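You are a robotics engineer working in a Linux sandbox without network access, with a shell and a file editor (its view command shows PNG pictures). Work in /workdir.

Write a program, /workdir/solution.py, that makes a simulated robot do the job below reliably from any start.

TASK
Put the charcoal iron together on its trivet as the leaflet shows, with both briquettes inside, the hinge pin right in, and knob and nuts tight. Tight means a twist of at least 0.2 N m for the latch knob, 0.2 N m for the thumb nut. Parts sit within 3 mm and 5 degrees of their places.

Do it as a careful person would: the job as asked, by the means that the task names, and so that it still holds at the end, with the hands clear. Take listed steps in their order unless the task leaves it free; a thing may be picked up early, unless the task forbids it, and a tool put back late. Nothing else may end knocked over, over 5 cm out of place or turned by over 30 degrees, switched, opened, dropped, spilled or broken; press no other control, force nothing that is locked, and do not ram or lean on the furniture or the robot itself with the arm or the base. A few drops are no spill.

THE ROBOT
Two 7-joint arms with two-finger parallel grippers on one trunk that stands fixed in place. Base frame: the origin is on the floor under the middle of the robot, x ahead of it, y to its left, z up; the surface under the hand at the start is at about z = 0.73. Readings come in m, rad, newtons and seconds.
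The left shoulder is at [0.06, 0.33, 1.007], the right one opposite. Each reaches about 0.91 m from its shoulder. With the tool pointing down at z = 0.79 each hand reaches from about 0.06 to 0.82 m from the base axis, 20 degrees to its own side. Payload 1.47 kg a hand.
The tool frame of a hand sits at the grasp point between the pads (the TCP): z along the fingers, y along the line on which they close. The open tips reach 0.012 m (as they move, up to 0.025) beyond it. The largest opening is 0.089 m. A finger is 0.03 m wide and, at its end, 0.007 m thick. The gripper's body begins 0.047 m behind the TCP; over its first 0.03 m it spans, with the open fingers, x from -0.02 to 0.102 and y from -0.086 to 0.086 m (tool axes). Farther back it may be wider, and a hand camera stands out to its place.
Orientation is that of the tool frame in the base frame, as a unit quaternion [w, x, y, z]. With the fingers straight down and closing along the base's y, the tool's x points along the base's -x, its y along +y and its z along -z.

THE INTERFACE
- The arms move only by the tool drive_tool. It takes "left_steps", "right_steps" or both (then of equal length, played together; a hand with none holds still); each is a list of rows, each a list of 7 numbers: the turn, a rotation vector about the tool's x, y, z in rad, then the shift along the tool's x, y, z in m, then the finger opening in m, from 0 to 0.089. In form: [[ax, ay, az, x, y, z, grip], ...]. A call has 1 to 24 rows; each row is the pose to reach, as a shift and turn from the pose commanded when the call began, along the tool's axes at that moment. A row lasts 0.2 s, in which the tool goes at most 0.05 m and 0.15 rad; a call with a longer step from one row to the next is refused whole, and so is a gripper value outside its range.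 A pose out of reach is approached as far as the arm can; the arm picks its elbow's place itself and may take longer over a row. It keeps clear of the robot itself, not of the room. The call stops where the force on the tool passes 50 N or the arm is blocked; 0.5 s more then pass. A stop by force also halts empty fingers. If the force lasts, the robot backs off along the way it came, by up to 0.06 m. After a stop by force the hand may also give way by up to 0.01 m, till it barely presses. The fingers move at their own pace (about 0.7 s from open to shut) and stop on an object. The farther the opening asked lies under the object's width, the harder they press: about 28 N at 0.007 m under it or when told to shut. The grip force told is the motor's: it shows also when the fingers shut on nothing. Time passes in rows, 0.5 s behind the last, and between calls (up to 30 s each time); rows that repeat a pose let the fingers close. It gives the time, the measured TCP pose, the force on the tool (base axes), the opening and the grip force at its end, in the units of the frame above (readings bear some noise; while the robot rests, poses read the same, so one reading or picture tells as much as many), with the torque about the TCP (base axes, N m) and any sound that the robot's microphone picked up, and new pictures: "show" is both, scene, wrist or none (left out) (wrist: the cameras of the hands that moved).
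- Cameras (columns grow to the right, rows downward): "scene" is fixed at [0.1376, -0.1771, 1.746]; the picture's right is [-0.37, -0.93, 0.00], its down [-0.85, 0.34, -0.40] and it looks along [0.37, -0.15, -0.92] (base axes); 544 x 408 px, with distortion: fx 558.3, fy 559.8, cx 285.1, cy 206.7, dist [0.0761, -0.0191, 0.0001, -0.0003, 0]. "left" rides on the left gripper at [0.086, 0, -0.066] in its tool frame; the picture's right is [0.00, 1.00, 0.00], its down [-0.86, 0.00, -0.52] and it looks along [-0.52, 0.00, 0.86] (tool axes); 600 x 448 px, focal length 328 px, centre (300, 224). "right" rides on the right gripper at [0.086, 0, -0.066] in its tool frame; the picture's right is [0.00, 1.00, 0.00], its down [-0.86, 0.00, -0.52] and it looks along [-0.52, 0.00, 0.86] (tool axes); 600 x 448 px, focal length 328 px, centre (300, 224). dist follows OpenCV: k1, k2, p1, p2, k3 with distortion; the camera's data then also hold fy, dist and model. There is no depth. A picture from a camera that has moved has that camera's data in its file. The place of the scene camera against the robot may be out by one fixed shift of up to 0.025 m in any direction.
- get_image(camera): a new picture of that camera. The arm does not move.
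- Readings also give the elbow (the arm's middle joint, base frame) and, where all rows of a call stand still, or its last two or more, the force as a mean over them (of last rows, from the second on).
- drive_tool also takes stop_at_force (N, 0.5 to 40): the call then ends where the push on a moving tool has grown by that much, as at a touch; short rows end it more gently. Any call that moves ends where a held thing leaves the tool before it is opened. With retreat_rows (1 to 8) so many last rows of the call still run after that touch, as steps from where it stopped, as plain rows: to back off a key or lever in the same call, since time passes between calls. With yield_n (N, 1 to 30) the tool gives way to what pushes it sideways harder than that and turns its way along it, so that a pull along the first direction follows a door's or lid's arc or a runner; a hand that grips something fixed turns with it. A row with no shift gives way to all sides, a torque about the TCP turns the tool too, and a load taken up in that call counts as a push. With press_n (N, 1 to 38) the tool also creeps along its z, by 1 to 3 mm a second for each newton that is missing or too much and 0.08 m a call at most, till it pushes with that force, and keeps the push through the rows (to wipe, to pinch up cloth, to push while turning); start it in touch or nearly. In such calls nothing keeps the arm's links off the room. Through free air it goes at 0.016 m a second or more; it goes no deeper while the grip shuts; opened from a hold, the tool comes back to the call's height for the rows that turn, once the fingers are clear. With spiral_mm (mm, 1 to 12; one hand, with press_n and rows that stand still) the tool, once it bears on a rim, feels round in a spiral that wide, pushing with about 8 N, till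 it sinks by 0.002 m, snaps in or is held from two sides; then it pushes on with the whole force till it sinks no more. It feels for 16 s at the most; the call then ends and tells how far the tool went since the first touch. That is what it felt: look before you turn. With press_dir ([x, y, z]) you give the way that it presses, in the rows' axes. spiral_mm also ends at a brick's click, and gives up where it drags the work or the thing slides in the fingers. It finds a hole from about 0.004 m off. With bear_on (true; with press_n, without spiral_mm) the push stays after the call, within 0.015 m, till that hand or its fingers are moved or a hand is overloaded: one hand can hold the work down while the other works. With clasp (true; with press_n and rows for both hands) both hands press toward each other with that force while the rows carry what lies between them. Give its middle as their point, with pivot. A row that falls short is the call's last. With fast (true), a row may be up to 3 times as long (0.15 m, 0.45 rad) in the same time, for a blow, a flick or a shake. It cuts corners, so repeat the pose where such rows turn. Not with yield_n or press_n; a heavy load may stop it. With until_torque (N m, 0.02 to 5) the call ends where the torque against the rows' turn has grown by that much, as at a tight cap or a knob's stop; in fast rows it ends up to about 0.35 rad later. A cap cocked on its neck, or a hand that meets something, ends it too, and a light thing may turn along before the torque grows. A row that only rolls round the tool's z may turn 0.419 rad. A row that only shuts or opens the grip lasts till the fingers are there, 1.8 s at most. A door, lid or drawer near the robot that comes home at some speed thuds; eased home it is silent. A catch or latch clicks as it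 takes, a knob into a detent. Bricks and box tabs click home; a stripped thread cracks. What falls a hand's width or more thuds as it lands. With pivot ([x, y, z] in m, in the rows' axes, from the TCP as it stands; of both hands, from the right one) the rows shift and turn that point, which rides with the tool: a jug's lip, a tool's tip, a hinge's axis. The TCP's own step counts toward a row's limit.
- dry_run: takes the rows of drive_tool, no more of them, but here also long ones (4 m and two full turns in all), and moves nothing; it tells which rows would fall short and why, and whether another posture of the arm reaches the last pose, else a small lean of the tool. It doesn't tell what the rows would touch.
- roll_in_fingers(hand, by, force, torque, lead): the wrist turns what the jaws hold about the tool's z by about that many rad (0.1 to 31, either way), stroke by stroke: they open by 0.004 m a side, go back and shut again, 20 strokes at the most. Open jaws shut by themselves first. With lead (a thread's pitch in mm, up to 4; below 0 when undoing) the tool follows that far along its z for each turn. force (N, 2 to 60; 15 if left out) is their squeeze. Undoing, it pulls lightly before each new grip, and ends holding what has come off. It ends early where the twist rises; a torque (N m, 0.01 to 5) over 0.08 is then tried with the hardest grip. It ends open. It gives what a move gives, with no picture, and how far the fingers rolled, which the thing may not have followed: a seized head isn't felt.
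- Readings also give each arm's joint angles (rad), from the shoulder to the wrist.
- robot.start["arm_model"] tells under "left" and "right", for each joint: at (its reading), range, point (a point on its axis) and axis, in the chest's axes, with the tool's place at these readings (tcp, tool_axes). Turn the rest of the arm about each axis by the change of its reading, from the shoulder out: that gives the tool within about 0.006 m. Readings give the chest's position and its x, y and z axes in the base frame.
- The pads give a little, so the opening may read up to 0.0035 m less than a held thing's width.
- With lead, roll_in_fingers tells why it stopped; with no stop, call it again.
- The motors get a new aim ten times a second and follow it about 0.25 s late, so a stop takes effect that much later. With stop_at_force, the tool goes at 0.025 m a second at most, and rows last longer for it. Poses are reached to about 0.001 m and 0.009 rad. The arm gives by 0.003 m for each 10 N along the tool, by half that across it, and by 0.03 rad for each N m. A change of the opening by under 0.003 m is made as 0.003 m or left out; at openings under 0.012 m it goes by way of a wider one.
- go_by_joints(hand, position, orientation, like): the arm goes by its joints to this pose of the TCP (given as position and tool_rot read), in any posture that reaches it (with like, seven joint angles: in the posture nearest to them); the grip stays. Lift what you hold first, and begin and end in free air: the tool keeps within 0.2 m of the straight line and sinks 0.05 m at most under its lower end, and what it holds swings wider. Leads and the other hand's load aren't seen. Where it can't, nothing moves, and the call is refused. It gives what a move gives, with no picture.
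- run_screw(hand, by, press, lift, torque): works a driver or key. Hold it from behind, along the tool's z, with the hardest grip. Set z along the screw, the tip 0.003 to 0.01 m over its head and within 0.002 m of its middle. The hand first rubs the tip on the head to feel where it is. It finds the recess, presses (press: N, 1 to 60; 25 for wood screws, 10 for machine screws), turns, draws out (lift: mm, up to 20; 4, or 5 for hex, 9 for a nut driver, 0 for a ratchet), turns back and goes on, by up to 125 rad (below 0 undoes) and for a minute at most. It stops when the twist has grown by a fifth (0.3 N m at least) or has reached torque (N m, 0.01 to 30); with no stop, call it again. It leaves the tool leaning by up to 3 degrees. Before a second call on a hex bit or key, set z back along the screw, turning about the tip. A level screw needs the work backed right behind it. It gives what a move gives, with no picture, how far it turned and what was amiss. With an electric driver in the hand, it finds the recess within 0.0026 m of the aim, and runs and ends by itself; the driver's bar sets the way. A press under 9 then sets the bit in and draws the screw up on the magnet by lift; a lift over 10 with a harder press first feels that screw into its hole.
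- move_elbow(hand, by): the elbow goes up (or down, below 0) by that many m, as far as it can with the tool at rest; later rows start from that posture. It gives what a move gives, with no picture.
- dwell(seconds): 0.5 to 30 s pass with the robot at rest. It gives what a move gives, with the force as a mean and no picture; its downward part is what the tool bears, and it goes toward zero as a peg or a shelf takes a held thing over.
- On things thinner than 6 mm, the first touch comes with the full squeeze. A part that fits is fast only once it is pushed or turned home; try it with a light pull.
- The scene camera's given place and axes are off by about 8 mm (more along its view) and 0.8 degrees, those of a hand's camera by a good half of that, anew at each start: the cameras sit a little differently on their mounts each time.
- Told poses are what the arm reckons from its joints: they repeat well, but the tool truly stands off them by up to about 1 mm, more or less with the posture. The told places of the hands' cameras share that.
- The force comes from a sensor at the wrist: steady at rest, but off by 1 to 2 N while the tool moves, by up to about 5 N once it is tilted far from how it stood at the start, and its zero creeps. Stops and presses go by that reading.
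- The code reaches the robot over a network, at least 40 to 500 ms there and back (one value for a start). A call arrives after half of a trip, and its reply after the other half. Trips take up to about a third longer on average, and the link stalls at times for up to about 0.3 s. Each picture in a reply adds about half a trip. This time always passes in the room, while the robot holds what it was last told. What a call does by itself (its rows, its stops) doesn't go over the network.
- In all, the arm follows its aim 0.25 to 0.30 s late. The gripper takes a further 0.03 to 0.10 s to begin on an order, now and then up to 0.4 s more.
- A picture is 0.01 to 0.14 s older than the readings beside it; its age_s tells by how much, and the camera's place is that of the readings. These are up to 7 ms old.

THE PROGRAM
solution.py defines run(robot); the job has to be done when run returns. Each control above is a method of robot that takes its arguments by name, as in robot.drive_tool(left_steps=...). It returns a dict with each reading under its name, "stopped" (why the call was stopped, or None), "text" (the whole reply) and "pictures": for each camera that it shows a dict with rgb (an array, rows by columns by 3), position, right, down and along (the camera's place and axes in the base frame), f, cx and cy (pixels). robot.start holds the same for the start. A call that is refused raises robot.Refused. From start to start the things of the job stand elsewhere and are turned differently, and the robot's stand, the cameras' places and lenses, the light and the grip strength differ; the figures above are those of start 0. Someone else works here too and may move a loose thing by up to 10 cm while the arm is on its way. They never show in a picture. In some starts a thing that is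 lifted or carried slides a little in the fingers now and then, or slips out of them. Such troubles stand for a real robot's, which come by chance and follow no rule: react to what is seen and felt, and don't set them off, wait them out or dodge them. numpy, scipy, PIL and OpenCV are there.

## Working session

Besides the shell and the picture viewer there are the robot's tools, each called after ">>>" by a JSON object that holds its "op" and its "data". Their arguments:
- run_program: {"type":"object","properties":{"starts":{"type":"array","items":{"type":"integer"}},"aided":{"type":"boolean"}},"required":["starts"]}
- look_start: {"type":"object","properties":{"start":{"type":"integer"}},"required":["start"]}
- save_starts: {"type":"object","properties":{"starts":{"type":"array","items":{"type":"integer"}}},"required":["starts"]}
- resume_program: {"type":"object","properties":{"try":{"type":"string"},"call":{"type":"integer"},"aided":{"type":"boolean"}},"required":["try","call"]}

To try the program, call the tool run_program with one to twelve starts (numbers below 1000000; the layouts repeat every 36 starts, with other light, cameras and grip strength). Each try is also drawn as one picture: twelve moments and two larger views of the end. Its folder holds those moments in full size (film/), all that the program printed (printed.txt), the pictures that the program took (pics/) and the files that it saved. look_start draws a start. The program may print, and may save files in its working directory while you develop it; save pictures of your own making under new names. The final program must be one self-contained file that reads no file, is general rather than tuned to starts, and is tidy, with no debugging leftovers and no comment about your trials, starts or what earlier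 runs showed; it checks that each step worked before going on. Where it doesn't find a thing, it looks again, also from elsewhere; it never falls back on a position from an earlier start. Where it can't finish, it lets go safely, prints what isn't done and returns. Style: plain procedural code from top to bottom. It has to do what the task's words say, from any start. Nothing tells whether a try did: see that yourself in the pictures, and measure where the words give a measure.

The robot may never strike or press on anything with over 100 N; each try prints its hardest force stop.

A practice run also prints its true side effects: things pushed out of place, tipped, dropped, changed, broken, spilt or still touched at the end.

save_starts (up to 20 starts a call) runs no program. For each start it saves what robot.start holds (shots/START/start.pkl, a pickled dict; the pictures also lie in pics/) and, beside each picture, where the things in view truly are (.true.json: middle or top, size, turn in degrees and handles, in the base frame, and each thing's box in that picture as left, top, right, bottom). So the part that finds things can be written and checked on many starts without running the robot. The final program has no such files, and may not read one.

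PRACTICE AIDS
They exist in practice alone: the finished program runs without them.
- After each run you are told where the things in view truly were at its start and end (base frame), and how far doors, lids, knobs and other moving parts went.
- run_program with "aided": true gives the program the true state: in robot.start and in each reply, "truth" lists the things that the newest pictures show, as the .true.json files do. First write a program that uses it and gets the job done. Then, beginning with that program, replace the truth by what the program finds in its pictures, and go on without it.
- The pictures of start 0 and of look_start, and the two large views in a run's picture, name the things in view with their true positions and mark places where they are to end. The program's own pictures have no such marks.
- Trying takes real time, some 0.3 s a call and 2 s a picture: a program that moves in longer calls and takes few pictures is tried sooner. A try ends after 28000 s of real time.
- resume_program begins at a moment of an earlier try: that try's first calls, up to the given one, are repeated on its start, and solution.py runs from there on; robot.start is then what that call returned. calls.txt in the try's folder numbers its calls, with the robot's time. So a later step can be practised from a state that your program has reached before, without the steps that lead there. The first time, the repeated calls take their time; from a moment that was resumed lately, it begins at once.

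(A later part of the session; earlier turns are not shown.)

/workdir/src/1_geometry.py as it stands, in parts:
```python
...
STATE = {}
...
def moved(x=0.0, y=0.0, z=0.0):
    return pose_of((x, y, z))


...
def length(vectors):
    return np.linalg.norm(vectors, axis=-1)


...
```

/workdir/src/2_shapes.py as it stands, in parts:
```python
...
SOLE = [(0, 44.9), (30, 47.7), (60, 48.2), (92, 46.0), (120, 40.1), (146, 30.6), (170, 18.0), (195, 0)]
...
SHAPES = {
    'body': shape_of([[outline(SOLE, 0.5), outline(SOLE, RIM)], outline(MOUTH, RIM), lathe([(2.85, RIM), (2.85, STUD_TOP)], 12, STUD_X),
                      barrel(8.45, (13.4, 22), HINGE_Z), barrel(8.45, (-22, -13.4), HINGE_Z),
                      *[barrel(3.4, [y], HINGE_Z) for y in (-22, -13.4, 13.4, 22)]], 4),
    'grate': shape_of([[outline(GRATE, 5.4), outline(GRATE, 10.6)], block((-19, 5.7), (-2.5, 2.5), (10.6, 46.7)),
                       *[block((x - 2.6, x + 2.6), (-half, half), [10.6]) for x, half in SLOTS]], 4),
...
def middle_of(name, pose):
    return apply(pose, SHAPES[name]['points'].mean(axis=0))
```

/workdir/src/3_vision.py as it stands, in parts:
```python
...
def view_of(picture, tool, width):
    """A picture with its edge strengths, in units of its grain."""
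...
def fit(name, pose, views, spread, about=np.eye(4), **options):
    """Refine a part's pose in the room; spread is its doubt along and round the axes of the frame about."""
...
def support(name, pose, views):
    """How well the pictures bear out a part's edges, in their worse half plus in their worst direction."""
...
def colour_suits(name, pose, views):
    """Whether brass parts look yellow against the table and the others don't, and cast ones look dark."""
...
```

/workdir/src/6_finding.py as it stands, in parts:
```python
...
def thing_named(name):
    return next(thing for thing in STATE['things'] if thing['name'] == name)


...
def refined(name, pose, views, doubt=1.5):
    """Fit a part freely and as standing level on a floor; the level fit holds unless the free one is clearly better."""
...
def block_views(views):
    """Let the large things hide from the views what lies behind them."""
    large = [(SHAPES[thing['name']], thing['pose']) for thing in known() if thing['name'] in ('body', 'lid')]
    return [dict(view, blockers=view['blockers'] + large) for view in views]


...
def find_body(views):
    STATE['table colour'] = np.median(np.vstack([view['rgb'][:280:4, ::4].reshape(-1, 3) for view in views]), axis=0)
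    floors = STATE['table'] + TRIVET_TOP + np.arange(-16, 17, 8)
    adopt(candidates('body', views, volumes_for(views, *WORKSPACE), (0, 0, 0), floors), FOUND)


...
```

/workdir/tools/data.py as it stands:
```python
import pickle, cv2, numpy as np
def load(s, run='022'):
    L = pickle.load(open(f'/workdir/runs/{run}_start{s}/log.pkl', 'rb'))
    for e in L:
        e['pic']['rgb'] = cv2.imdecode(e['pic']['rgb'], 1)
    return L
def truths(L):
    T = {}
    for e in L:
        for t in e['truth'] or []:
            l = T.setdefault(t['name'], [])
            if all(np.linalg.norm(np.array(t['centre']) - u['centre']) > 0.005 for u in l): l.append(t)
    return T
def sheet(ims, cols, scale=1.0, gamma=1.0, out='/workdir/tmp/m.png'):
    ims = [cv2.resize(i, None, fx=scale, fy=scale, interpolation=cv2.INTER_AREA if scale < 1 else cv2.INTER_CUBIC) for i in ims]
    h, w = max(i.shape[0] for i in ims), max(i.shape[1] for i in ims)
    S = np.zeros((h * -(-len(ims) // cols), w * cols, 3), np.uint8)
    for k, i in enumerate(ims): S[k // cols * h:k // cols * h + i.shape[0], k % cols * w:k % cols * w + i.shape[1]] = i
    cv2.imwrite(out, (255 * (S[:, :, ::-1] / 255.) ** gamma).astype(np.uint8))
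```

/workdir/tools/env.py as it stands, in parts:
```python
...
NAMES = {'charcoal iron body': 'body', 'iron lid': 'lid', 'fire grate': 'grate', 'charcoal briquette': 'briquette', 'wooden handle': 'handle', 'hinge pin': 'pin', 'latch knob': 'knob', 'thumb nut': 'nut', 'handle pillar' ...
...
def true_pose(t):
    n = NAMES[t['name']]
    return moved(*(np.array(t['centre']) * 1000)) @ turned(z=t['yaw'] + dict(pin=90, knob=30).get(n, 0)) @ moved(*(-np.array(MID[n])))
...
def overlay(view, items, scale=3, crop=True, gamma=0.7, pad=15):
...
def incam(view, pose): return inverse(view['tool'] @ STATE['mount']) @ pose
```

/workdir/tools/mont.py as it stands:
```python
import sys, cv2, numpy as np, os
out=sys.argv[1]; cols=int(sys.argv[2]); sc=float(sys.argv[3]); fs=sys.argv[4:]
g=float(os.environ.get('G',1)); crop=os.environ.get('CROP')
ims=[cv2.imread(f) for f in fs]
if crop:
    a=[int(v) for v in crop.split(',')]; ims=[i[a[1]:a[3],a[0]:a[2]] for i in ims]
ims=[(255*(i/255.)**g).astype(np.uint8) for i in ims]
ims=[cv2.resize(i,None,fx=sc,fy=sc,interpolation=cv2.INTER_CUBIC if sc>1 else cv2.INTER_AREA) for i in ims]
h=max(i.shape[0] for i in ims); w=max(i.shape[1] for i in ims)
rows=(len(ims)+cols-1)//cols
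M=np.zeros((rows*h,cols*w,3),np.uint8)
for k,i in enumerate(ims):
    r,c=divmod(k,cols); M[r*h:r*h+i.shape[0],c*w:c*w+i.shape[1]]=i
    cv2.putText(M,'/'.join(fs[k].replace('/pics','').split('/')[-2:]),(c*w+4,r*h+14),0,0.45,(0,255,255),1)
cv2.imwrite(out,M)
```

```bash
cd /workdir && ls -l --time-style=full-iso runs/024_start0/ | awk '{print $7,$9}' | cut -c1-8,19- | sort | head -30; grep -E "^(19[7-9]|20[01]|22[4-9]|23[0-2]|319|320|321) " runs/024_start0/moves.txt | cut -c1-200; tail -24 runs/024_start0/moves.txt | head -18| cut -c1-110
```

```text
 
00:00:00 calls.txt
00:00:00 film.png
20:02:01 solution.py
20:03:09 state0.pkl
20:04:17 state1.pkl
20:05:10 state2.pkl
20:06:02 state3.pkl
20:09:08 state4.pkl
20:10:38 state5.pkl
20:10:55 printed.txt
20:17:27 state6.pkl
20:19:31 state7.pkl
20:22:47 state8.pkl
20:24:12 state9.pkl
20:31:33 state10.pkl
20:36:30 moves.txt
20:36:30 pics
20:36:30 trace.txt
20:36:30 views.pkl
20:36:57 film
197 350.4 fetch/pick_up/feel/move 12 [ 590.3 -328.5  767.9] y267.2 t0.2 F [-0.3  0.1 -0.3] T [0.0, -0.04, -0.01] w29.7 0.0 
198 352.1 fetch/pick_up/set_grip 3 [ 590.5 -327.5  768.2] y267.2 t0.2 F [-0.5  0.4  0.1] T [-0.07, 0.04, -0.01] w12.1 28.0 
199 353.6 fetch/pick_up/move 4 [ 590.1 -327.8  793.1] y267.2 t0.2 F [-0.2  0.3 -6.6] T [-0.02, -0.03, -0.01] w12.1 27.8 
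200 354.6 fetch/take_view 1 [ 590.2 -327.8  793. ] y267.2 t0.2 F [-0.2  0.3 -6.2] T [-0.03, -0.02, -0.01] w12.1 28.1 
201 356.1 slip_on/find_hole/hover/travel/glide 4 [ 589.6 -328.4  896.4] y267.2 t0.2 F [-0.3  0.  -0.1] T [-0.01, -0.05, -0.01] w0.0 22.5 stopped in row 4 (right hand): the held thing left the tool; th
224 395.1 fetch/pick_up/set_grip 3 [ 604.3 -327.2  767.8] y264.5 t0.5 F [-1.   1.6  0.1] T [-0.25, -0.01, -0.09] w12.1 28.0 
225 396.6 fetch/pick_up/move 4 [ 604.  -327.8  792.8] y264.4 t0.2 F [-0.1  0.  -6.1] T [0.02, -0.01, -0.01] w12.1 28.0 
226 397.6 fetch/take_view 1 [ 604.  -327.7  792.7] y264.4 t0.2 F [-0.2 -0.1 -6.2] T [0.03, -0.03, -0.01] w12.1 27.6 
227 399.3 slip_on/find_hole/hover/travel/glide 4 [ 604.4 -327.1  896.2] y264.4 t0.2 F [-0.4 -0.1 -6.3] T [0.03, -0.04, -0.01] w12.1 28.0 
228 404.1 slip_on/find_hole/hover/travel/glide 20 [ 422.6 -283.2  897. ] y106.1 t0.4 F [-0.4  0.1 -6.1] T [-0.01, -0.06, -0.01] w12.1 27.4 
229 405.4 slip_on/find_hole/hover/travel/glide 3 [ 405.4 -279.6  897.2] y90.0 t0.4 F [-0.3 -1.  -6. ] T [0.1, -0.04, 0.0] w12.1 28.4 
230 406.3 slip_on/find_hole/hover/take_view 1 [ 405.5 -279.2  897.1] y90.2 t0.4 F [-0.3 -0.2 -5.9] T [0.03, -0.05, -0.01] w12.1 27.3 
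231 408.0 slip_on/find_hole/hover/travel/glide 4 [ 515.5 -278.8  897.3] y90.0 t0.6 F [-0.4 -0.3 -6.3] T [0.04, -0.06, -0.01] w12.1 28.1 
232 408.9 slip_on/find_hole/hover/take_view 1 [ 515.1 -278.6  897.4] y90.2 t0.6 F [-0.4 -0.1 -6.2] T [0.02, -0.06, -0.01] w12.1 27.3 
319 557.7 fetch/pick_up/move 4 [ 581.  -604.   783.4] y230.0 t8.0 F [-0.2  0.  -0.2] T [0.01, -0.04, -0.02] w26.4 27.8 
320 558.6 fetch/take_view 1 [ 581.  -603.9  783.2] y230.0 t8.0 F [-0.2  0.1 -0.5] T [0.01, -0.03, -0.01] w26.4 28.5 
321 561.0 fetch/set_down/travel/glide 6 [ 581.5 -604.   964.9] y230.1 t8.0 F [-0.2  0.1  0.2] T [0.02, -0.05, -0.01] w0.0 22.2 heard: thud|stopped in row 6 (right hand): the held thing left the tool; 
818 1442.6 screw_on 3 [ 460.3 -328.3  931.4] y194.9 t0.0 F [-1.2  0.3  0.4] T [-0.06, -0.22, 0.19] w26.4 27.9 
819 1443.9 screw_on 3 [ 460.3 -328.3  931.3] y191.8 t0.0 F [-0.9  0.1  0.7] T [-0.04, -0.16, -0.01] w26.4 28.5
820 1445.2 screw_on 3 [ 460.3 -328.4  931.3] y188.6 t0.0 F [-1.   0.5  0.4] T [-0.15, -0.15, -0.03] w26.4 28.4
821 1446.6 screw_on 3 [ 460.3 -328.4  931.3] y185.4 t0.0 F [-1.   0.3  0.4] T [-0.11, -0.16, -0.03] w26.4 27.9
822 1447.9 screw_on 3 [ 460.3 -328.4  931.2] y182.4 t0.0 F [-1.1  0.1  0.6] T [0.09, -0.15, 0.02] w26.0 27.3 
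823 1450.0 screw_on 3 [ 460.  -328.5  931.3] y179.7 t0.2 F [-2.1  0.6  0.6] T [-0.04, -0.17, 0.01] w26.0 28.3 
824 1451.4 screw_on 3 [ 460.2 -328.5  931.4] y176.6 t0.2 F [-1.   0.2  0.4] T [-0.08, -0.2, 0.05] w25.5 27.9 
825 1452.7 screw_on 3 [ 460.1 -328.5  931.5] y173.7 t0.1 F [-0.7  0.3  0.4] T [-0.08, -0.13, 0.24] w25.5 28.0 
826 1454.0 screw_on 3 [ 460.1 -328.5  931.5] y170.9 t0.1 F [-1.5  0.1  0.4] T [-0.09, -0.17, 0.23] w26.0 27.7 
827 1455.4 screw_on 3 [ 460.1 -328.5  931.4] y168.0 t0.1 F [-1.3  0.3  0.4] T [-0.02, -0.18, 0.09] w26.4 27.5 
828 1456.7 screw_on 3 [ 460.1 -328.5  931.4] y164.6 t0.2 F [-1.   0.2  0.4] T [0.09, -0.18, 0.2] w26.4 28.0 
829 1458.0 screw_on 3 [ 460.  -328.5  931.5] y161.7 t0.2 F [-1.4  0.1  0.6] T [-0.02, -0.2, 0.02] w26.4 27.9 
830 1459.4 screw_on 3 [ 459.9 -328.4  931.4] y158.8 t0.2 F [-1.6  0.7  0.9] T [-0.08, -0.17, 0.02] w26.4 27.7 
831 1460.7 screw_on 3 [ 460.1 -328.5  931.4] y155.8 t0.1 F [-0.4 -0.1  0.2] T [0.1, -0.16, 0.06] w26.4 28.2 
832 1462.0 screw_on 3 [ 459.9 -328.4  931.4] y152.5 t0.0 F [-1.2  0.1  0.5] T [-0.08, -0.18, -0.04] w26.4 27.9
833 1463.4 screw_on 3 [ 459.8 -328.4  931.4] y149.5 t0.0 F [-0.9  0.2  0.5] T [0.0, -0.12, -0.19] w26.0 27.6 
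834 1464.7 screw_on 3 [ 459.8 -328.4  931.5] y146.8 t0.0 F [-1.1  0.4  0.7] T [-0.11, -0.14, 0.03] w25.5 28.0 
835 1466.0 screw_on 3 [ 459.8 -328.4  931.6] y143.9 t0.1 F [-1.1  0.1  0.5] T [0.04, -0.16, 0.22] w25.5 28.3 
```

```bash
cd /workdir && P=runs/024_start0/pics; G=0.6 python3 tools/mont.py tmp/m.png 3 0.75 $P/133_right.png $P/136_right.png $P/195_right.png $P/200_right.png $P/236_right.png $P/755_right.png
```

```text
[ WARN:0@0.008] global loadsave.cpp:275 findDecoder imread_('runs/024_start0/pics/133_right.png'): can't open/read file: check file path/integrity
[ WARN:0@0.008] global loadsave.cpp:275 findDecoder imread_('runs/024_start0/pics/136_right.png'): can't open/read file: check file path/integrity
[ WARN:0@0.034] global loadsave.cpp:275 findDecoder imread_('runs/024_start0/pics/755_right.png'): can't open/read file: check file path/integrity
Traceback (most recent call last):
  File "/workdir/tools/mont.py", line 7, in <module>
    ims=[(255*(i/255.)**g).astype(np.uint8) for i in ims]
               ~^~~~~
TypeError: unsupported operand type(s) for /: 'NoneType' and 'float'
```

View /workdir/tmp/m.png

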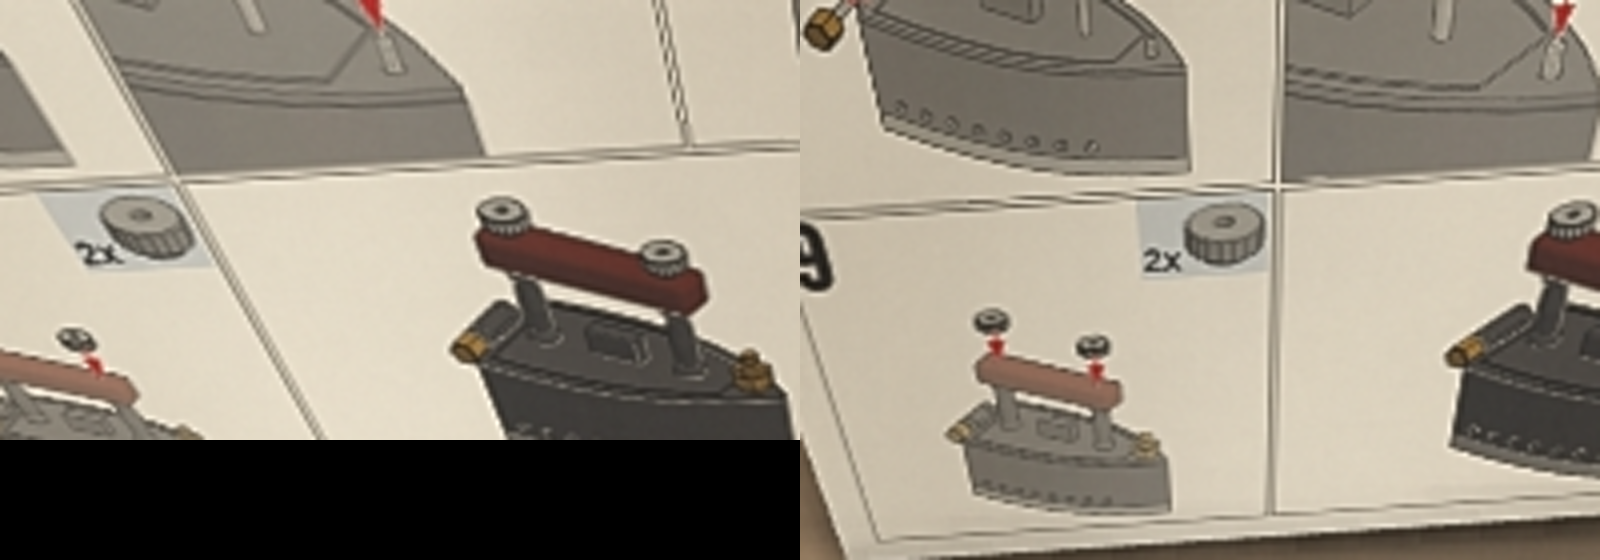

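```bash
cd /workdir && ls runs/024_start0/pics | grep png | tr '\n' ' '; python3 -c "
import pickle; V=pickle.load(open('runs/024_start0/views.pkl','rb')); print(len(V), [v['call'] for v in V])"
```

```text
000_left.png 000_right.png 000_scene.png 006_right.png 009_right.png 011_right.png 014_right.png 016_right.png 019_right.png 021_right.png 024_right.png 026_right.png 029_right.png 031_right.png 034_right.png 037_right.png 039_right.png 042_right.png 045_right.png 048_right.png 051_right.png 057_right.png 061_right.png 064_right.png 067_right.png 083_right.png 085_right.png 088_right.png 091_right.png 094_right.png 100_right.png 103_right.png 106_right.png 109_right.png 120_right.png 123_right.png 125_right.png 129_right.png 131_right.png 137_right.png 140_right.png 143_right.png 146_right.png 158_right.png 160_right.png 162_right.png 165_right.png 170_right.png 172_right.png 174_right.png 177_right.png 179_right.png 181_right.png 183_right.png 187_right.png 191_right.png 193_right.png 195_right.png 198_right.png 200_right.png 202_right.png 204_right.png 207_right.png 212_right.png 214_right.png 216_right.png 218_right.png 221_right.png 223_right.png 225_right.png 228_right.png 230_right.png 236_right.png 240_right.png 242_right.png 245_right.png 247_right.png 249_right.png 251_right.png 253_right.png 256_right.png 259_right.png 264_right.png 269_right.png 271_right.png 275_right.png 303_right.png 305_right.png 307_right.png 310_right.png 312_right.png 318_right.png 321_right.png 323_right.png 326_right.png 350_right.png 352_right.png 354_right.png 357_right.png 359_right.png 364_right.png 369_right.png 371_right.png 373_right.png 375_right.png 377_right.png 379_right.png 381_right.png 385_right.png 387_right.png 392_right.png 395_right.png 397_right.png 401_right.png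 527_right.png 529_right.png 531_right.png 534_right.png 536_right.png 541_right.png 544_right.png 547_right.png 550_right.png 577_right.png 579_right.png 581_right.png 584_right.png 586_right.png 591_right.png 594_right.png 596_right.png 599_right.png 646_right.png 648_right.png 650_right.png 653_right.png 655_right.png 660_right.png 663_right.png 665_right.png 668_right.png 687_right.png 689_right.png 691_right.png 694_right.png 696_right.png 701_right.png 704_right.png 706_right.png 710_right.png 792_right.png 794_right.png 796_right.png 799_right.png 801_right.png 806_right.png 811_right.png 813_right.png 816_right.png 902_right.png 904_right.png 158 [5, 7, 9, 11, 13, 15, 17, 19, 21, 23, 25, 27, 29, 31, 33, 35, 38, 40, 45, 48, 50, 53, 65, 67, 69, 72, 74, 79, 82, 84, 87, 96, 99, 101, 104, 106, 111, 114, 116, 119, 129, 131, 133, 136, 140, 142, 144, 146, 148, 150, 152, 155, 159, 161, 163, 165, 167, 169, 171, 174, 178, 180, 182, 184, 186, 188, 190, 193, 195, 200, 204, 206, 208, 210, 212, 214, 216, 219, 221, 226, 230, 232, 236, 262, 264, 266, 269, 271, 276, 279, 281, 284, 306, 308, 310, 313, 315, 320, 324, 326, 328, 330, 332, 334, 336, 339, 341, 346, 349, 351, 355, 475, 477, 479, 482, 484, 489, 492, 494, 497, 523, 525, 527, 530, 532, 537, 540, 542, 545, 590, 592, 594, 597, 599, 604, 607, 609, 612, 630, 632, 634, 637, 639, 644, 647, 649, 652, 732, 734, 736, 739, 741, 746, 750, 752, 755, 839, 841]
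```

```bash
cd /workdir && cut -c1-330 runs/021_start0/printed.txt | tail -32; tail -32 runs/021_start0/calls.txt | tr '\n' ';' | cut -c1-700
```

```text
down           t576 [ 606.8 -466.1  757.5] yaw -89.8 F [-0.6, -0.1, -0.2] T [0.03, -0.08, -0.01] w 0.044 0.0 
grip           t578 [ 606.8 -466.1  757.7] yaw -89.8 F [-0.4, -0.1, -0.2] T [0.04, -0.04, -0.01] w 0.026 27.6 
lifted         t580 [ 607.4 -466.5  788.2] yaw -89.8 F [-0.5, 0.0, -0.6] T [0.02, -0.07, -0.01] w 0.026 27.8 
    true thumb nut [0.607, -0.468, 0.768] 101.0 0 [0.76, 0.775]
    true thumb nut [0.625, -0.519, 0.737] 146.0 0 [0.73, 0.744]
    true thumb nut [0.46, -0.23, 0.933] 11.0 0 [0.926, 0.94]
touch          t592 [ 461.1 -229.8  945.4] yaw -179.9 F [-0.1, -0.3, -0.6] T [0.05, -0.09, -0.01] w 0.026 27.8 stopped in row 19 (right hand): the force on the tool changed by as much as was asked; the commanded pose now lies on the row's line, as far along as the tool got
[ 0.461      -0.2292      0.94683165]
    true thumb nut [0.461, -0.23, 0.925] 11.0 0 [0.918, 0.932]
roll           t654 [ 460.3 -229.4  943.7] yaw 30.1 F [-0.5, -0.5, 0.3] T [0.09, -0.07, -0.01] w 0.0387 0.1 fingers rolled: 18.326 | strokes: 7
    true thumb nut [0.461, -0.23, 0.916] 46.0 0 [0.909, 0.923]
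    true charcoal iron body [0.461, -0.292, 0.791] -90.0 0 [0.747, 0.836]
roll           t714 [ 460.4 -229.8  941.5] yaw 39.6 F [-0.2, -0.1, 0.6] T [0.04, -0.03, -0.01] w 0.0387 0.1 fingers rolled: 15.533 | strokes: 6
    true thumb nut [0.461, -0.23, 0.914] -125.0 0 [0.907, 0.921]
    true charcoal iron body [0.461, -0.292, 0.791] -90.0 0 [0.747, 0.836]
roll           t762 [ 460.7 -229.1  940.3] yaw 110.4 F [-0.3, -0.1, 0.7] T [0.04, -0.03, -0.02] w 0.0387 0.0 fingers rolled: 8.081 | strokes: 5 | stopped: the twist at the wrist rose to the torque asked for
    true thumb nut [0.461, -0.23, 0.913] -143.0 0 [0.906, 0.92]
    true charcoal iron body [0.461, -0.292, 0.791] -90.0 0 [0.747, 0.836]
0 yaw -250.2 [0.02, -0.03, 0.18] [-0.5  0.2  0.6] 0.026 28.1
1 yaw -251.0 [0.04, -0.05, 0.21] [-0.4  0.   0.8] 0.026 27.4
2 yaw -252.0 [-0.01, -0.03, 0.24] [-0.8  0.   1. ] 0.026 27.6
3 yaw -252.9 [0.01, -0.07, 0.25] [0.  0.2 0.7] 0.026 28.5
4 yaw -254.2 [0.04, -0.07, 0.26] [-0.6 -0.1  1. ] 0.026 28.2
5 yaw -255.0 [0.05, 0.0, 0.27] [0.2 0.  0.5] 0.026 27.9
6 yaw -256.0 [0.0, -0.04, 0.23] [-0.3  0.2  0.7] 0.026 28.1
7 yaw -257.2 [0.04, -0.07, 0.22] [-0.3  0.1  0.6] 0.0264 27.6
8 yaw -258.1 [0.05, -0.07, 0.22] [-0.4  0.   0.5] 0.0264 28.5
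9 yaw -259.1 [0.06, -0.08, 0.2] [-0.6 -0.1  0.8] 0.0264 27.6
10 yaw -260.0 [0.07, -0.08, 0.21] [-0.7 -0.3  1. ] 0.0264 28.1
11 yaw -261.1 [0.07, -0.03, 0.2] [-0.1 -0.1  0.5] 0.0264 27.6
    true thumb nut [0.461, -0.23, 0.913] -147.0 0 [0.906, 0.92]
    true charcoal iron body [0.461, -0.292, 0.791] -90.0 0 [0.747, 0.836]
320 574.0 s drive_tool;321 576.5 s drive_tool;322 578.2 s drive_tool;323 579.8 s drive_tool;324 580.0 s get_image;325 582.3 s drive_tool;326 585.6 s drive_tool;327 585.8 s get_image;328 587.1 s drive_tool;329 587.3 s get_image;330 591.9 s drive_tool;331 592.1 s get_image;332 653.9 s roll_in_fingers;333 654.1 s get_image;334 714.5 s roll_in_fingers;335 714.8 s get_image;336 761.5 s roll_in_fingers;337 761.7 s get_image;338 763.6 s drive_tool;339 764.9 s drive_tool;340 766.2 s drive_tool;341 767.6 s drive_tool;342 768.9 s drive_tool;343 770.2 s drive_tool;344 771.6 s drive_tool;345 772.9 s drive_tool;346 774.2 s drive_tool;347 775.6 s drive_tool;348 776.9 s drive_tool;349 778.2 s drive_tool;35
```

```bash
cd /workdir && cat >> tools/env.py <<'EOF'
import os, json
def run_views(folder):
    """views of a logged run, by call number"""
    V = pickle.load(open(f'/workdir/runs/{folder}/views.pkl', 'rb'))
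    fs = sorted(glob.glob(f'/workdir/runs/{folder}/pics/*_right.png'), key=lambda f: int(os.path.basename(f).split('_')[0]))[1:]
    for k, v in enumerate(V):
        own = f'/workdir/runs/{folder}/v{v["call"]}.png'
        v['file'] = own if os.path.exists(own) else fs[k] if k < len(fs) else None
    return {v['call']: v for v in V}
def as_view(v):
    STATE['mount'] = v['mount']; STATE['things'] = v['things']; STATE['held'] = None
    w = view_of(dict(v['pic'], rgb=cv2.imread(v['file'])[:, :, ::-1].copy()), v['tool'], v['width'])
    w['blockers'] = [(SHAPES[v['held']], v['tool'] @ v['hold'])] if v['held'] else []
    return w
def truth_of(v, name):
    return [true_pose(t) for t in v['truth'] if NAMES.get(t['name']) == name]
EOF
cat > /tmp/a.py <<'EOF'
exec(open('/workdir/tools/env.py').read())
V = run_views('024_start0')
print([(c, os.path.basename(V[c]['file'] or '')) for c in (5, 133, 200, 755, 839)])
ims=[]
for c, n in ((133,'lid'),(136,'lid'),(195,'lid'),(236,'body'),(281,'body'),(755,'lid')):
    v = V[c]; w = as_view(v); t = thing_named(n)
    ims.append(overlay(w, [(SHAPES[n], incam(w, t['pose']))], scale=1, crop=False, gamma=0.6))
sheet(ims, 3, 0.9)
EOF
python3 /tmp/a.py
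```

```text
[(5, '006_right.png'), (133, '162_right.png'), (200, '236_right.png'), (755, '816_right.png'), (839, '902_right.png')]
```

View /workdir/tmp/m.png

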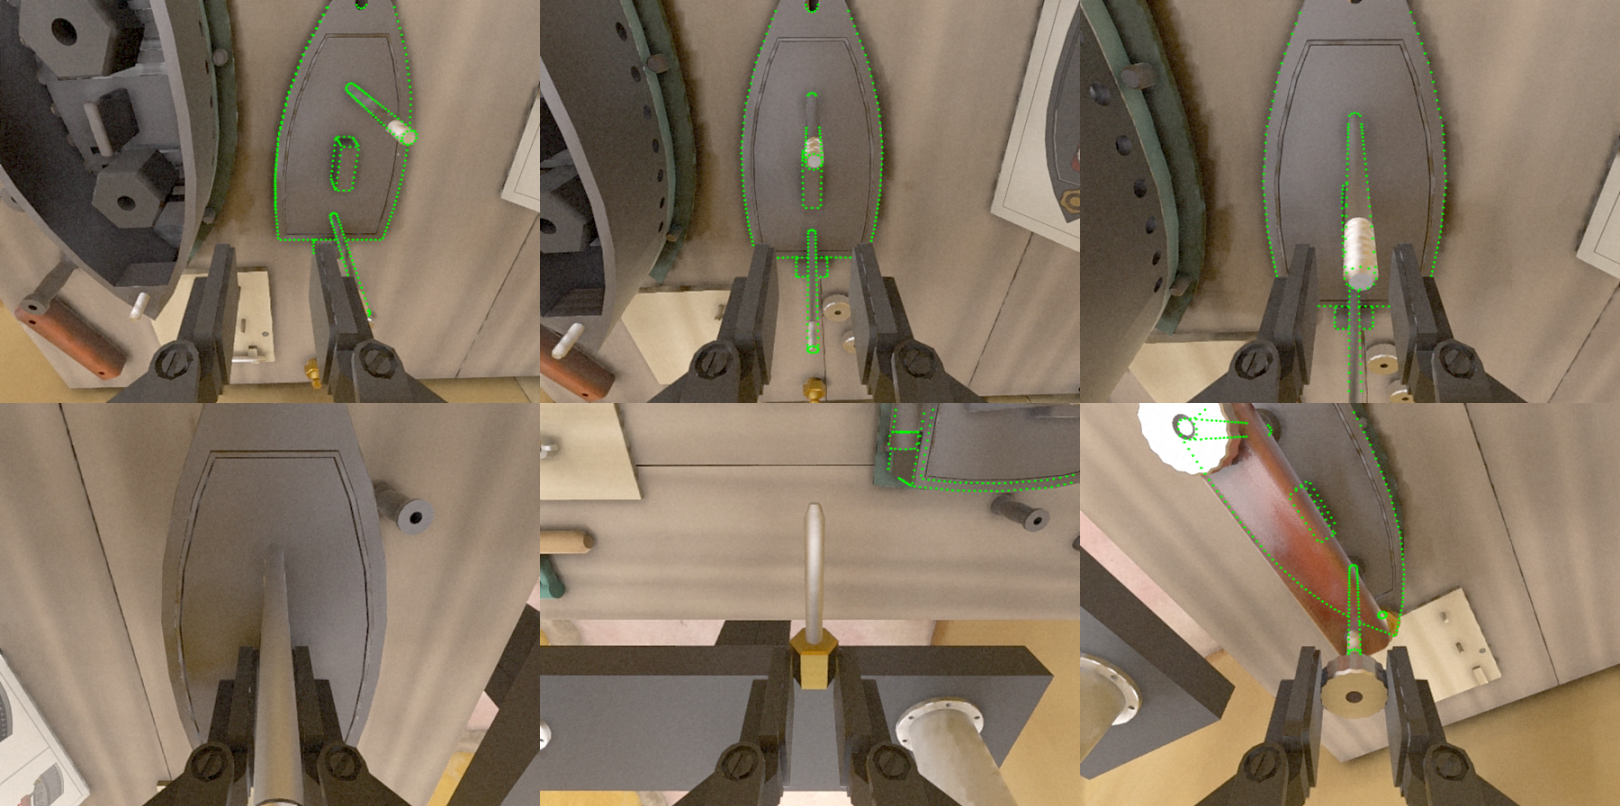

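```bash
cd /workdir && cat > /tmp/a.py <<'EOF'
exec(open('/workdir/tools/env.py').read())
V = run_views('024_start0')
ims=[]
for c in (133,193,216):
    v = V[c]; w = as_view(v); t = thing_named('lid')
    pose = fit('lid', t['pose'], [w], (1,1,.2,.01,.01,.5))
    cam = w['lens'] @ incam(w, pose)[:3]
    s=6
    plane = np.array([[1/s,0,-15],[0,-1/s,55],[0,0,10.5],[0,0,1]])
    im = cv2.warpPerspective(w['rgb'], cam @ plane, (215*s,110*s), flags=cv2.INTER_CUBIC|cv2.WARP_INVERSE_MAP)
    im = np.clip(255*(im/110.)**0.8,0,255).astype(np.uint8)
    for x in range(-10,200,10):
        cv2.line(im,((x+15)*s,0),((x+15)*s,12),(255,0,0),1); cv2.putText(im,str(x),((x+15)*s-10,26),0,0.4,(255,0,0),1)
    for y in range(-50,51,10):
        cv2.line(im,(0,(55-y)*s),(12,(55-y)*s),(255,0,0),1); cv2.putText(im,str(y),(14,(55-y)*s+4),0,0.4,(255,0,0),1)
    ims.append(im)
    g = im.mean(2)
    for x in (12,20,30,45,60,75,90,105,120,135,146,155):
        col = g[:, (x+15)*s-4:(x+15)*s+5].mean(1); col = col - cv2.blur(col[:,None],(1,25))[:,0]
        ys = 55-np.arange(len(col))/s
        half = np.interp(x,*np.array(SOLE).T)
        out=[]
        for sg in (1,-1):
            m=(sg*ys>half-13)&(sg*ys<half-3); out.append(ys[m][col[m].argmin()])
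        print(x, np.round(out,1), end='; ')
    print()
sheet(ims[1:2], 1, 1)
EOF
python3 /tmp/a.py
```

```text
12 [ 38.  -39.3]; 20 [ 39.  -39.2]; 30 [ 41.3 -40.2]; 45 [ 38.  -40.5]; 60 [ 39.8 -40.5]; 75 [ 39.  -39.7]; 90 [ 40.  -38.2]; 105 [ 37.2 -31.2]; 120 [ 33.7 -31.8]; 135 [ 28.2 -26.3]; 146 [ 23.7 -21.8]; 155 [ 18.8 -18.8]; 
12 [ 33.7 -36.7]; 20 [ 39.2 -39. ]; 30 [ 39.7 -39.8]; 45 [ 42.2 -40.3]; 60 [ 40.2 -40.2]; 75 [ 39.3 -39.3]; 90 [ 38.2 -38.2]; 105 [ 35.3 -35.2]; 120 [ 31.7 -31.8]; 135 [ 28.5 -28.5]; 146 [ 21.7 -21.5]; 155 [ 19.  -19.2]; 
12 [ 39.8 -38.7]; 20 [ 38.5 -39.5]; 30 [ 39.5 -40. ]; 45 [ 39.8 -40.7]; 60 [ 40.  -40.5]; 75 [ 39.2 -39.7]; 90 [ 39.7 -38. ]; 105 [ 37.  -30.3]; 120 [ 33.7 -32. ]; 135 [ 28.2 -26.5]; 146 [ 23.5 -22. ]; 155 [ 18.8 -17.5]; 
```

View /workdir/tmp/m.png

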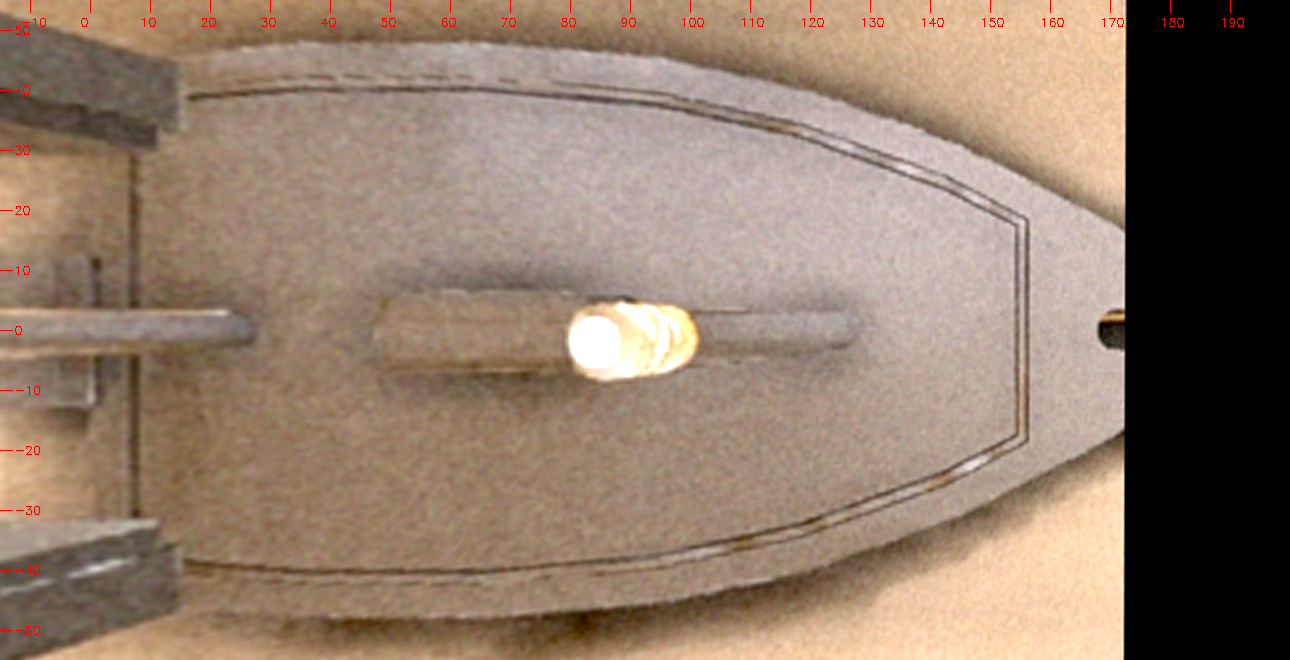

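```bash
cd /workdir && cat > /tmp/a.py <<'EOF'
exec(open('/workdir/tools/env.py').read())
V = run_views('024_start0')
rng=np.random.default_rng(0)
STATE['table']=729; STATE['clarity']=.95
STATE['table colour']=pickle.load(open('runs/024_start0/state0.pkl','rb'))['state']['table colour']
pick=[c for c in V if 'pick_up' in V[c]['stack']]
names=dict(zip([35,69,101,133,190,266,310,336,479,527,594,634,736],'grate briquette briquette lid lid pin knob knob pillar pillar handle nut nut'.split()))
for c,n in names.items():
    cs=pick[pick.index(c):pick.index(c)+2]
    ws=[as_view(V[k]) for k in cs]
    th=min([t for t in STATE['things'] if t['name']==n and not t.get('placed')], key=lambda t: length(middle_of(n,t['pose'])[:2]-V[cs[1]]['tool'][:2,3]))
    ws=block_views(ws)
    res=[]
    for k in range(9):
        a=rng.uniform(0,6.28); d=0 if k==0 else (6,10,15,20,30,40,60,80)[k-1]
        p0=moved(d*np.cos(a),d*np.sin(a))@th['pose']
        out=[]
        for m in (1,2):
            p,_=refined(n,p0,ws[:m],2.5); out.append(support(n,p,ws[m-1:m])*(1 if colour_suits(n,p,ws[m-1:m]) else -1))
        res.append('%5.2f/%5.2f%s'%(*out,'*' if length(middle_of(n,p)-middle_of(n,th['pose']))<2 else ' '))
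    print('%-9s'%n,*res)
EOF
python3 /tmp/a.py
```

```text
grate      1.18/ 1.11*  1.18/ 1.11*  0.30/ 1.11*  0.22/ 0.11   0.05/ 0.07   0.08/ 0.17   0.05/ 0.04   0.04/ 0.03   0.06/ 0.07 
briquette  1.02/ 0.69*  1.02/ 0.69*  1.02/ 0.69*  0.08/ 0.08   0.06/ 0.06  -0.06/-0.06  -0.06/-0.04  -0.04/-0.03  -0.02/-0.02 
briquette  0.84/ 0.81   0.84/ 0.81   0.84/ 0.56   0.14/ 0.07   0.10/ 0.11   0.06/ 0.07   0.05/ 0.10  -0.02/-0.02   0.00/ 0.00 
lid        0.43/ 0.32*  0.43/ 0.32*  0.18/ 0.12   0.08/ 0.10   0.16/ 0.11   0.05/ 0.06   0.06/ 0.08   0.12/ 0.04   0.02/ 0.03 
lid        0.39/ 0.33*  0.39/ 0.33*  0.17/ 0.33*  0.15/ 0.13   0.06/ 0.04   0.07/ 0.03   0.07/ 0.07   0.05/ 0.04   0.03/ 0.04 
pin        0.76/ 0.65*  0.76/ 0.65*  0.21/ 0.65* -0.03/ 0.01  -0.05/-0.02  -0.05/-0.03  -0.02/-0.02  -0.02/-0.02  -0.01/-0.01 
knob       0.86/ 0.68*  0.87/ 0.68*  0.87/ 0.68* -0.12/ 0.11  -0.11/-0.07  -0.04/-0.11  -0.03/-0.04  -0.06/-0.03  -0.02/-0.02 
knob       0.66/ 0.78*  0.66/ 0.78*  0.14/ 0.18  -0.08/-0.06  -0.06/-0.07  -0.02/-0.04  -0.02/-0.02  -0.21/-0.23  -0.03/-0.05 
pillar     0.50/ 0.36*  0.50/ 0.41*  0.13/ 0.13   0.14/ 0.06   0.12/ 0.04   0.04/ 0.02   0.03/ 0.02   0.03/-0.03  -0.02/-0.03 
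pillar     0.68/ 0.62*  0.68/ 0.62*  0.09/ 0.10  -0.04/-0.03   0.06/ 0.05  -0.04/ 0.02   0.03/ 0.00   0.00/ 0.00  -0.02/ 0.03 
handle     1.05/ 0.88   1.04/ 0.91   1.04/ 0.76   0.28/ 0.21   0.05/ 0.02   0.02/ 0.06   0.02/ 0.03   0.02/-0.03  -0.03/-0.04 
nut        1.19/ 0.85*  1.21/ 0.87*  1.22/ 0.84*  0.14/ 0.13   0.03/ 0.03   0.23/ 0.16   0.03/ 0.02   0.04/ 0.03   0.02/ 0.01 
nut        1.22/ 0.88*  1.16/ 0.88*  1.22/ 0.91*  0.05/ 0.02   0.03/ 0.04   0.08/ 0.04   0.02/ 0.04   0.03/ 0.02   0.01/ 0.03 
```

```bash
cd /workdir && grep -h "stopped" runs/024_start0/moves.txt | sed 's/.*stopped in row [0-9]* (right hand): //' | sort | uniq -c; grep -E "^5(0[0-9]|1[0-8]|[4-8][0-9]) " runs/024_start0/moves.txt | grep -E "lower" | sed 's/slip_on.lower.//' | cut -c1-105 | head -60
```

```text
     54 the force on the tool changed by as much as was asked; the commanded pose now lies on the row's line, as far along as the tool got
      2 the held thing left the tool; the commanded pose is now the measured one
      3 the torque grew by the amount asked; the commanded pose is now the measured one
501 868.5 work_in/move 2 [ 459.7 -229.3  973.6] y179.5 t0.8 F [-0.6 -0.2 -0.1] T [0.05, -0.09, -0.02] w18
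502 873.2 work_in/move 20 [ 459.8 -229.6  943.1] y179.8 t0.4 F [-0.6 -0.5 -0.4] T [0.1, -0.08, -0.02] w18
503 878.0 work_in/move 20 [ 459.8 -229.3  913.2] y179.8 t0.4 F [ 0.3 -0.3 -0.2] T [0.1, -0.05, -0.01] w18
504 879.5 work_in/move 20 [ 459.8 -229.1  911.4] y179.8 t0.4 F [ 0.  -0.8 -0.1] T [0.11, -0.08, -0.02] w1
505 880.4 work_in/shift/move 1 [ 459.6 -228.9  913.3] y179.8 t0.4 F [-0.2 -0.2 -0.4] T [0.07, -0.08, -0.0
506 881.5 work_in/move 2 [ 459.6 -229.2  914.7] y179.8 t0.5 F [ 1.9 -1.1 -0.5] T [0.07, -0.13, -0.03] w18
507 883.1 work_in/move 20 [ 459.9 -229.1  911.5] y179.8 t0.4 F [ 0.3 -0.3 -0.6] T [0.06, -0.1, -0.02] w18
508 884.0 work_in/shift/move 1 [ 459.4 -228.9  913.6] y179.8 t0.5 F [ 1.9 -0.9 -1.3] T [0.07, -0.13, -0.0
509 885.1 work_in/move 2 [ 459.7 -229.2  914.5] y179.8 t0.4 F [-0.1 -0.3 -0.2] T [0.06, -0.09, -0.02] w18
510 887.6 work_in/move 20 [ 459.6 -229.2  905.4] y179.8 t0.4 F [ 0.3 -0.6 -0.6] T [0.05, -0.09, -0.02] w1
511 888.5 work_in/shift/move 1 [ 459.5 -229.   907.6] y179.8 t0.5 F [ 2.1 -1.  -1.4] T [0.04, -0.16, -0.0
512 889.6 work_in/move 2 [ 459.5 -229.   907.7] y179.8 t0.5 F [ 1.7 -0.9 -1.4] T [0.03, -0.18, -0.03] w18
513 891.4 work_in/move 20 [ 459.5 -229.1  903.7] y179.8 t0.4 F [ 0.6 -0.6 -0.7] T [0.03, -0.1, -0.02] w18
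514 892.4 work_in/shift/move 1 [ 459.6 -228.8  906.7] y179.8 t0.4 F [ 0.  -0.4 -0.6] T [0.07, -0.02, -0.0
515 893.5 work_in/move 2 [ 459.5 -228.9  906.5] y179.8 t0.9 F [-0.4 -0.5 -0.3] T [0.04, -0.08, -0.02] w18
516 897.8 work_in/move 19 [ 460.1 -228.7  884.6] y179.8 t0.8 F [-0.4 -1.2 -0.8] T [0.02, -0.09, -0.02] w1
517 899.4 feel/move 6 [ 460.  -228.9  883.8] y179.8 t0.9 F [-0.4 -0.5  0.3] T [0.0, -0.09, -0.02] w18.0 2
518 900.7 feel/move 5 [ 460.1 -228.9  883.8] y179.8 t0.9 F [-0.5 -0.4  0.3] T [0.06, -0.09, -0.02] w18.0 
549 949.4 work_in/move 2 [ 456.1 -328.5  973. ] y179.8 t8.5 F [-0.3 -0.6 -0.5] T [0.08, -0.08, -0.01] w16
550 951.9 work_in/move 20 [ 456.1 -328.6  963.9] y179.8 t8.5 F [-0.3 -0.5  0.8] T [0.09, -0.05, 0.0] w16.
551 952.8 work_in/shift/move 1 [ 456.1 -328.5  966.5] y179.8 t8.5 F [-0.5 -0.7 -0.2] T [0.12, -0.06, 0.0]
552 954.0 work_in/move 2 [ 456.1 -328.5  966.5] y179.8 t8.5 F [-0.3 -0.6 -0.4] T [0.11, -0.03, 0.0] w16.7
553 958.7 work_in/move 20 [ 456.9 -328.7  936. ] y179.8 t8.1 F [ 0.2 -1.  -0.3] T [0.06, -0.04, -0.02] w1
554 960.2 work_in/move 20 [ 456.7 -328.6  934.9] y179.8 t8.3 F [ 0.6 -0.8 -0.7] T [0.05, -0.09, -0.01] w1
555 961.2 work_in/shift/move 1 [ 456.6 -328.7  936.6] y179.6 t8.3 F [ 2.2 -1.5 -1.6] T [0.07, -0.17, -0.0
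556 962.3 work_in/move 2 [ 456.3 -328.7  937.3] y180.3 t8.5 F [ 2.5 -1.5 -1.3] T [0.04, -0.13, -0.02] w16
557 963.9 work_in/move 20 [ 456.3 -328.7  934.3] y180.1 t8.7 F [ 3.6 -1.5 -1.8] T [0.04, -0.19, -0.01] w1
558 964.8 work_in/shift/move 1 [ 456.3 -328.5  936.9] y180.1 t8.7 F [ 3.3 -1.7 -1.4] T [0.04, -0.16, -0.0
559 966.0 work_in/move 2 [ 456.5 -328.7  937.6] y179.8 t8.4 F [ 3.6 -1.6 -1.7] T [0.05, -0.18, -0.01] w16
560 967.6 work_in/move 20 [ 456.4 -328.7  934.7] y179.8 t8.3 F [ 3.  -1.4 -1.2] T [0.03, -0.17, -0.02] w1
561 968.5 work_in/shift/move 1 [ 456.3 -328.7  936. ] y179.8 t8.3 F [ 3.3 -1.4 -1.9] T [0.02, -0.19, -0.0
562 969.6 work_in/move 2 [ 456.3 -328.7  936.2] y179.8 t8.3 F [ 3.6 -1.7 -2.1] T [0.05, -0.16, -0.02] w16
563 971.1 work_in/move 20 [ 456.2 -328.9  935.2] y179.8 t8.6 F [ 3.5 -1.4 -1.8] T [0.01, -0.17, -0.01] w1
564 972.0 work_in/shift/move 1 [ 456.1 -328.8  936.3] y179.8 t8.6 F [ 3.7 -1.8 -2.1] T [0.05, -0.15, -0.0
565 973.1 work_in/move 2 [ 456.  -328.7  936.8] y179.8 t8.7 F [ 5.8 -2.3 -2.4] T [-0.01, -0.19, -0.02] w1
566 974.5 work_in/move 20 [ 456.1 -328.8  936.5] y179.7 t8.6 F [ 3.  -1.9 -0.2] T [0.04, -0.16, -0.02] w1
567 975.4 work_in/shift/move 1 [ 456.1 -328.8  936.9] y179.7 t8.7 F [ 5.5 -2.2 -2.3] T [-0.01, -0.24, -0.
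568 976.5 work_in/move 2 [ 456.2 -328.5  937. ] y180.1 t8.4 F [ 4.7 -3.6 -0.6] T [-0.06, -0.15, -0.03] w1
569 978.1 work_in/move 20 [ 456.5 -328.6  934.9] y180.0 t8.2 F [ 2.4 -3.5 -0.9] T [-0.03, -0.13, -0.03] w
570 979.0 work_in/shift/move 1 [ 456.3 -328.6  936.1] y180.0 t8.0 F [ 2.9 -3.7 -1.8] T [0.0, -0.17, -0.02
571 980.1 work_in/move 2 [ 456.1 -328.8  938.2] y180.0 t8.6 F [ 4.3 -2.9 -0.9] T [0.02, -0.2, -0.02] w16.
572 981.6 work_in/move 20 [ 456.  -328.7  936.4] y179.9 t8.6 F [ 3.3 -1.6 -1.5] T [0.02, -0.13, -0.02] w1
573 982.6 work_in/shift/move 1 [ 455.9 -328.7  936.9] y179.9 t8.7 F [ 5.3 -2.5 -1.8] T [0.01, -0.21, -0.0
574 983.7 work_in/move 2 [ 455.9 -328.5  937.1] y179.8 t8.7 F [ 4.  -4.1 -0.7] T [-0.05, -0.21, -0.03] w1
575 985.3 work_in/move 20 [ 456.1 -328.7  935.6] y179.6 t8.4 F [ 2.5 -2.6 -0.6] T [0.04, -0.17, -0.02] w1
576 986.2 work_in/shift/move 1 [ 456.  -328.5  936.3] y179.6 t8.6 F [ 4.8 -4.3 -2.4] T [-0.04, -0.22, -0.
577 987.4 work_in/move 2 [ 456.1 -328.5  936.7] y180.0 t8.4 F [ 4.9 -4.4 -2. ] T [-0.01, -0.2, -0.02] w16
578 988.9 work_in/move 20 [ 456.2 -328.6  935.3] y180.2 t8.3 F [ 3.4 -1.6 -1.6] T [0.03, -0.16, -0.02] w1
579 989.8 work_in/shift/move 1 [ 456.  -328.9  936.2] y180.1 t8.1 F [ 2.8 -3.2 -1.5] T [-0.04, -0.13, -0.
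580 991.9 feel/move 20 [ 456.1 -328.6  933.6] y180.1 t8.1 F [ 2.6 -2.3 -1.3] T [0.02, -0.11, -0.02] w16.7
581 993.6 feel/move 20 [ 456.2 -328.5  932.3] y180.0 t8.1 F [ 2.8 -3.4 -1.6] T [-0.02, -0.11, -0.03] w16.
582 995.8 feel/move 20 [ 456.2 -328.5  929. ] y180.1 t8.1 F [ 2.9 -1.8 -0.5] T [0.01, -0.16, -0.03] w16.7
583 997.9 feel/move 20 [ 456.4 -328.4  926. ] y180.1 t8.1 F [ 2.9 -1.8 -0.5] T [0.01, -0.1, -0.02] w16.7 
584 999.9 feel/move 20 [ 456.4 -328.2  924. ] y180.1 t8.1 F [ 2.5 -2.4 -1.6] T [0.04, -0.12, -0.02] w16.7
585 1001.6 feel/move 20 [ 456.3 -328.2  923.5] y180.1 t8.1 F [ 3.1 -1.8 -1.5] T [0.04, -0.1, -0.02] w16.7
```

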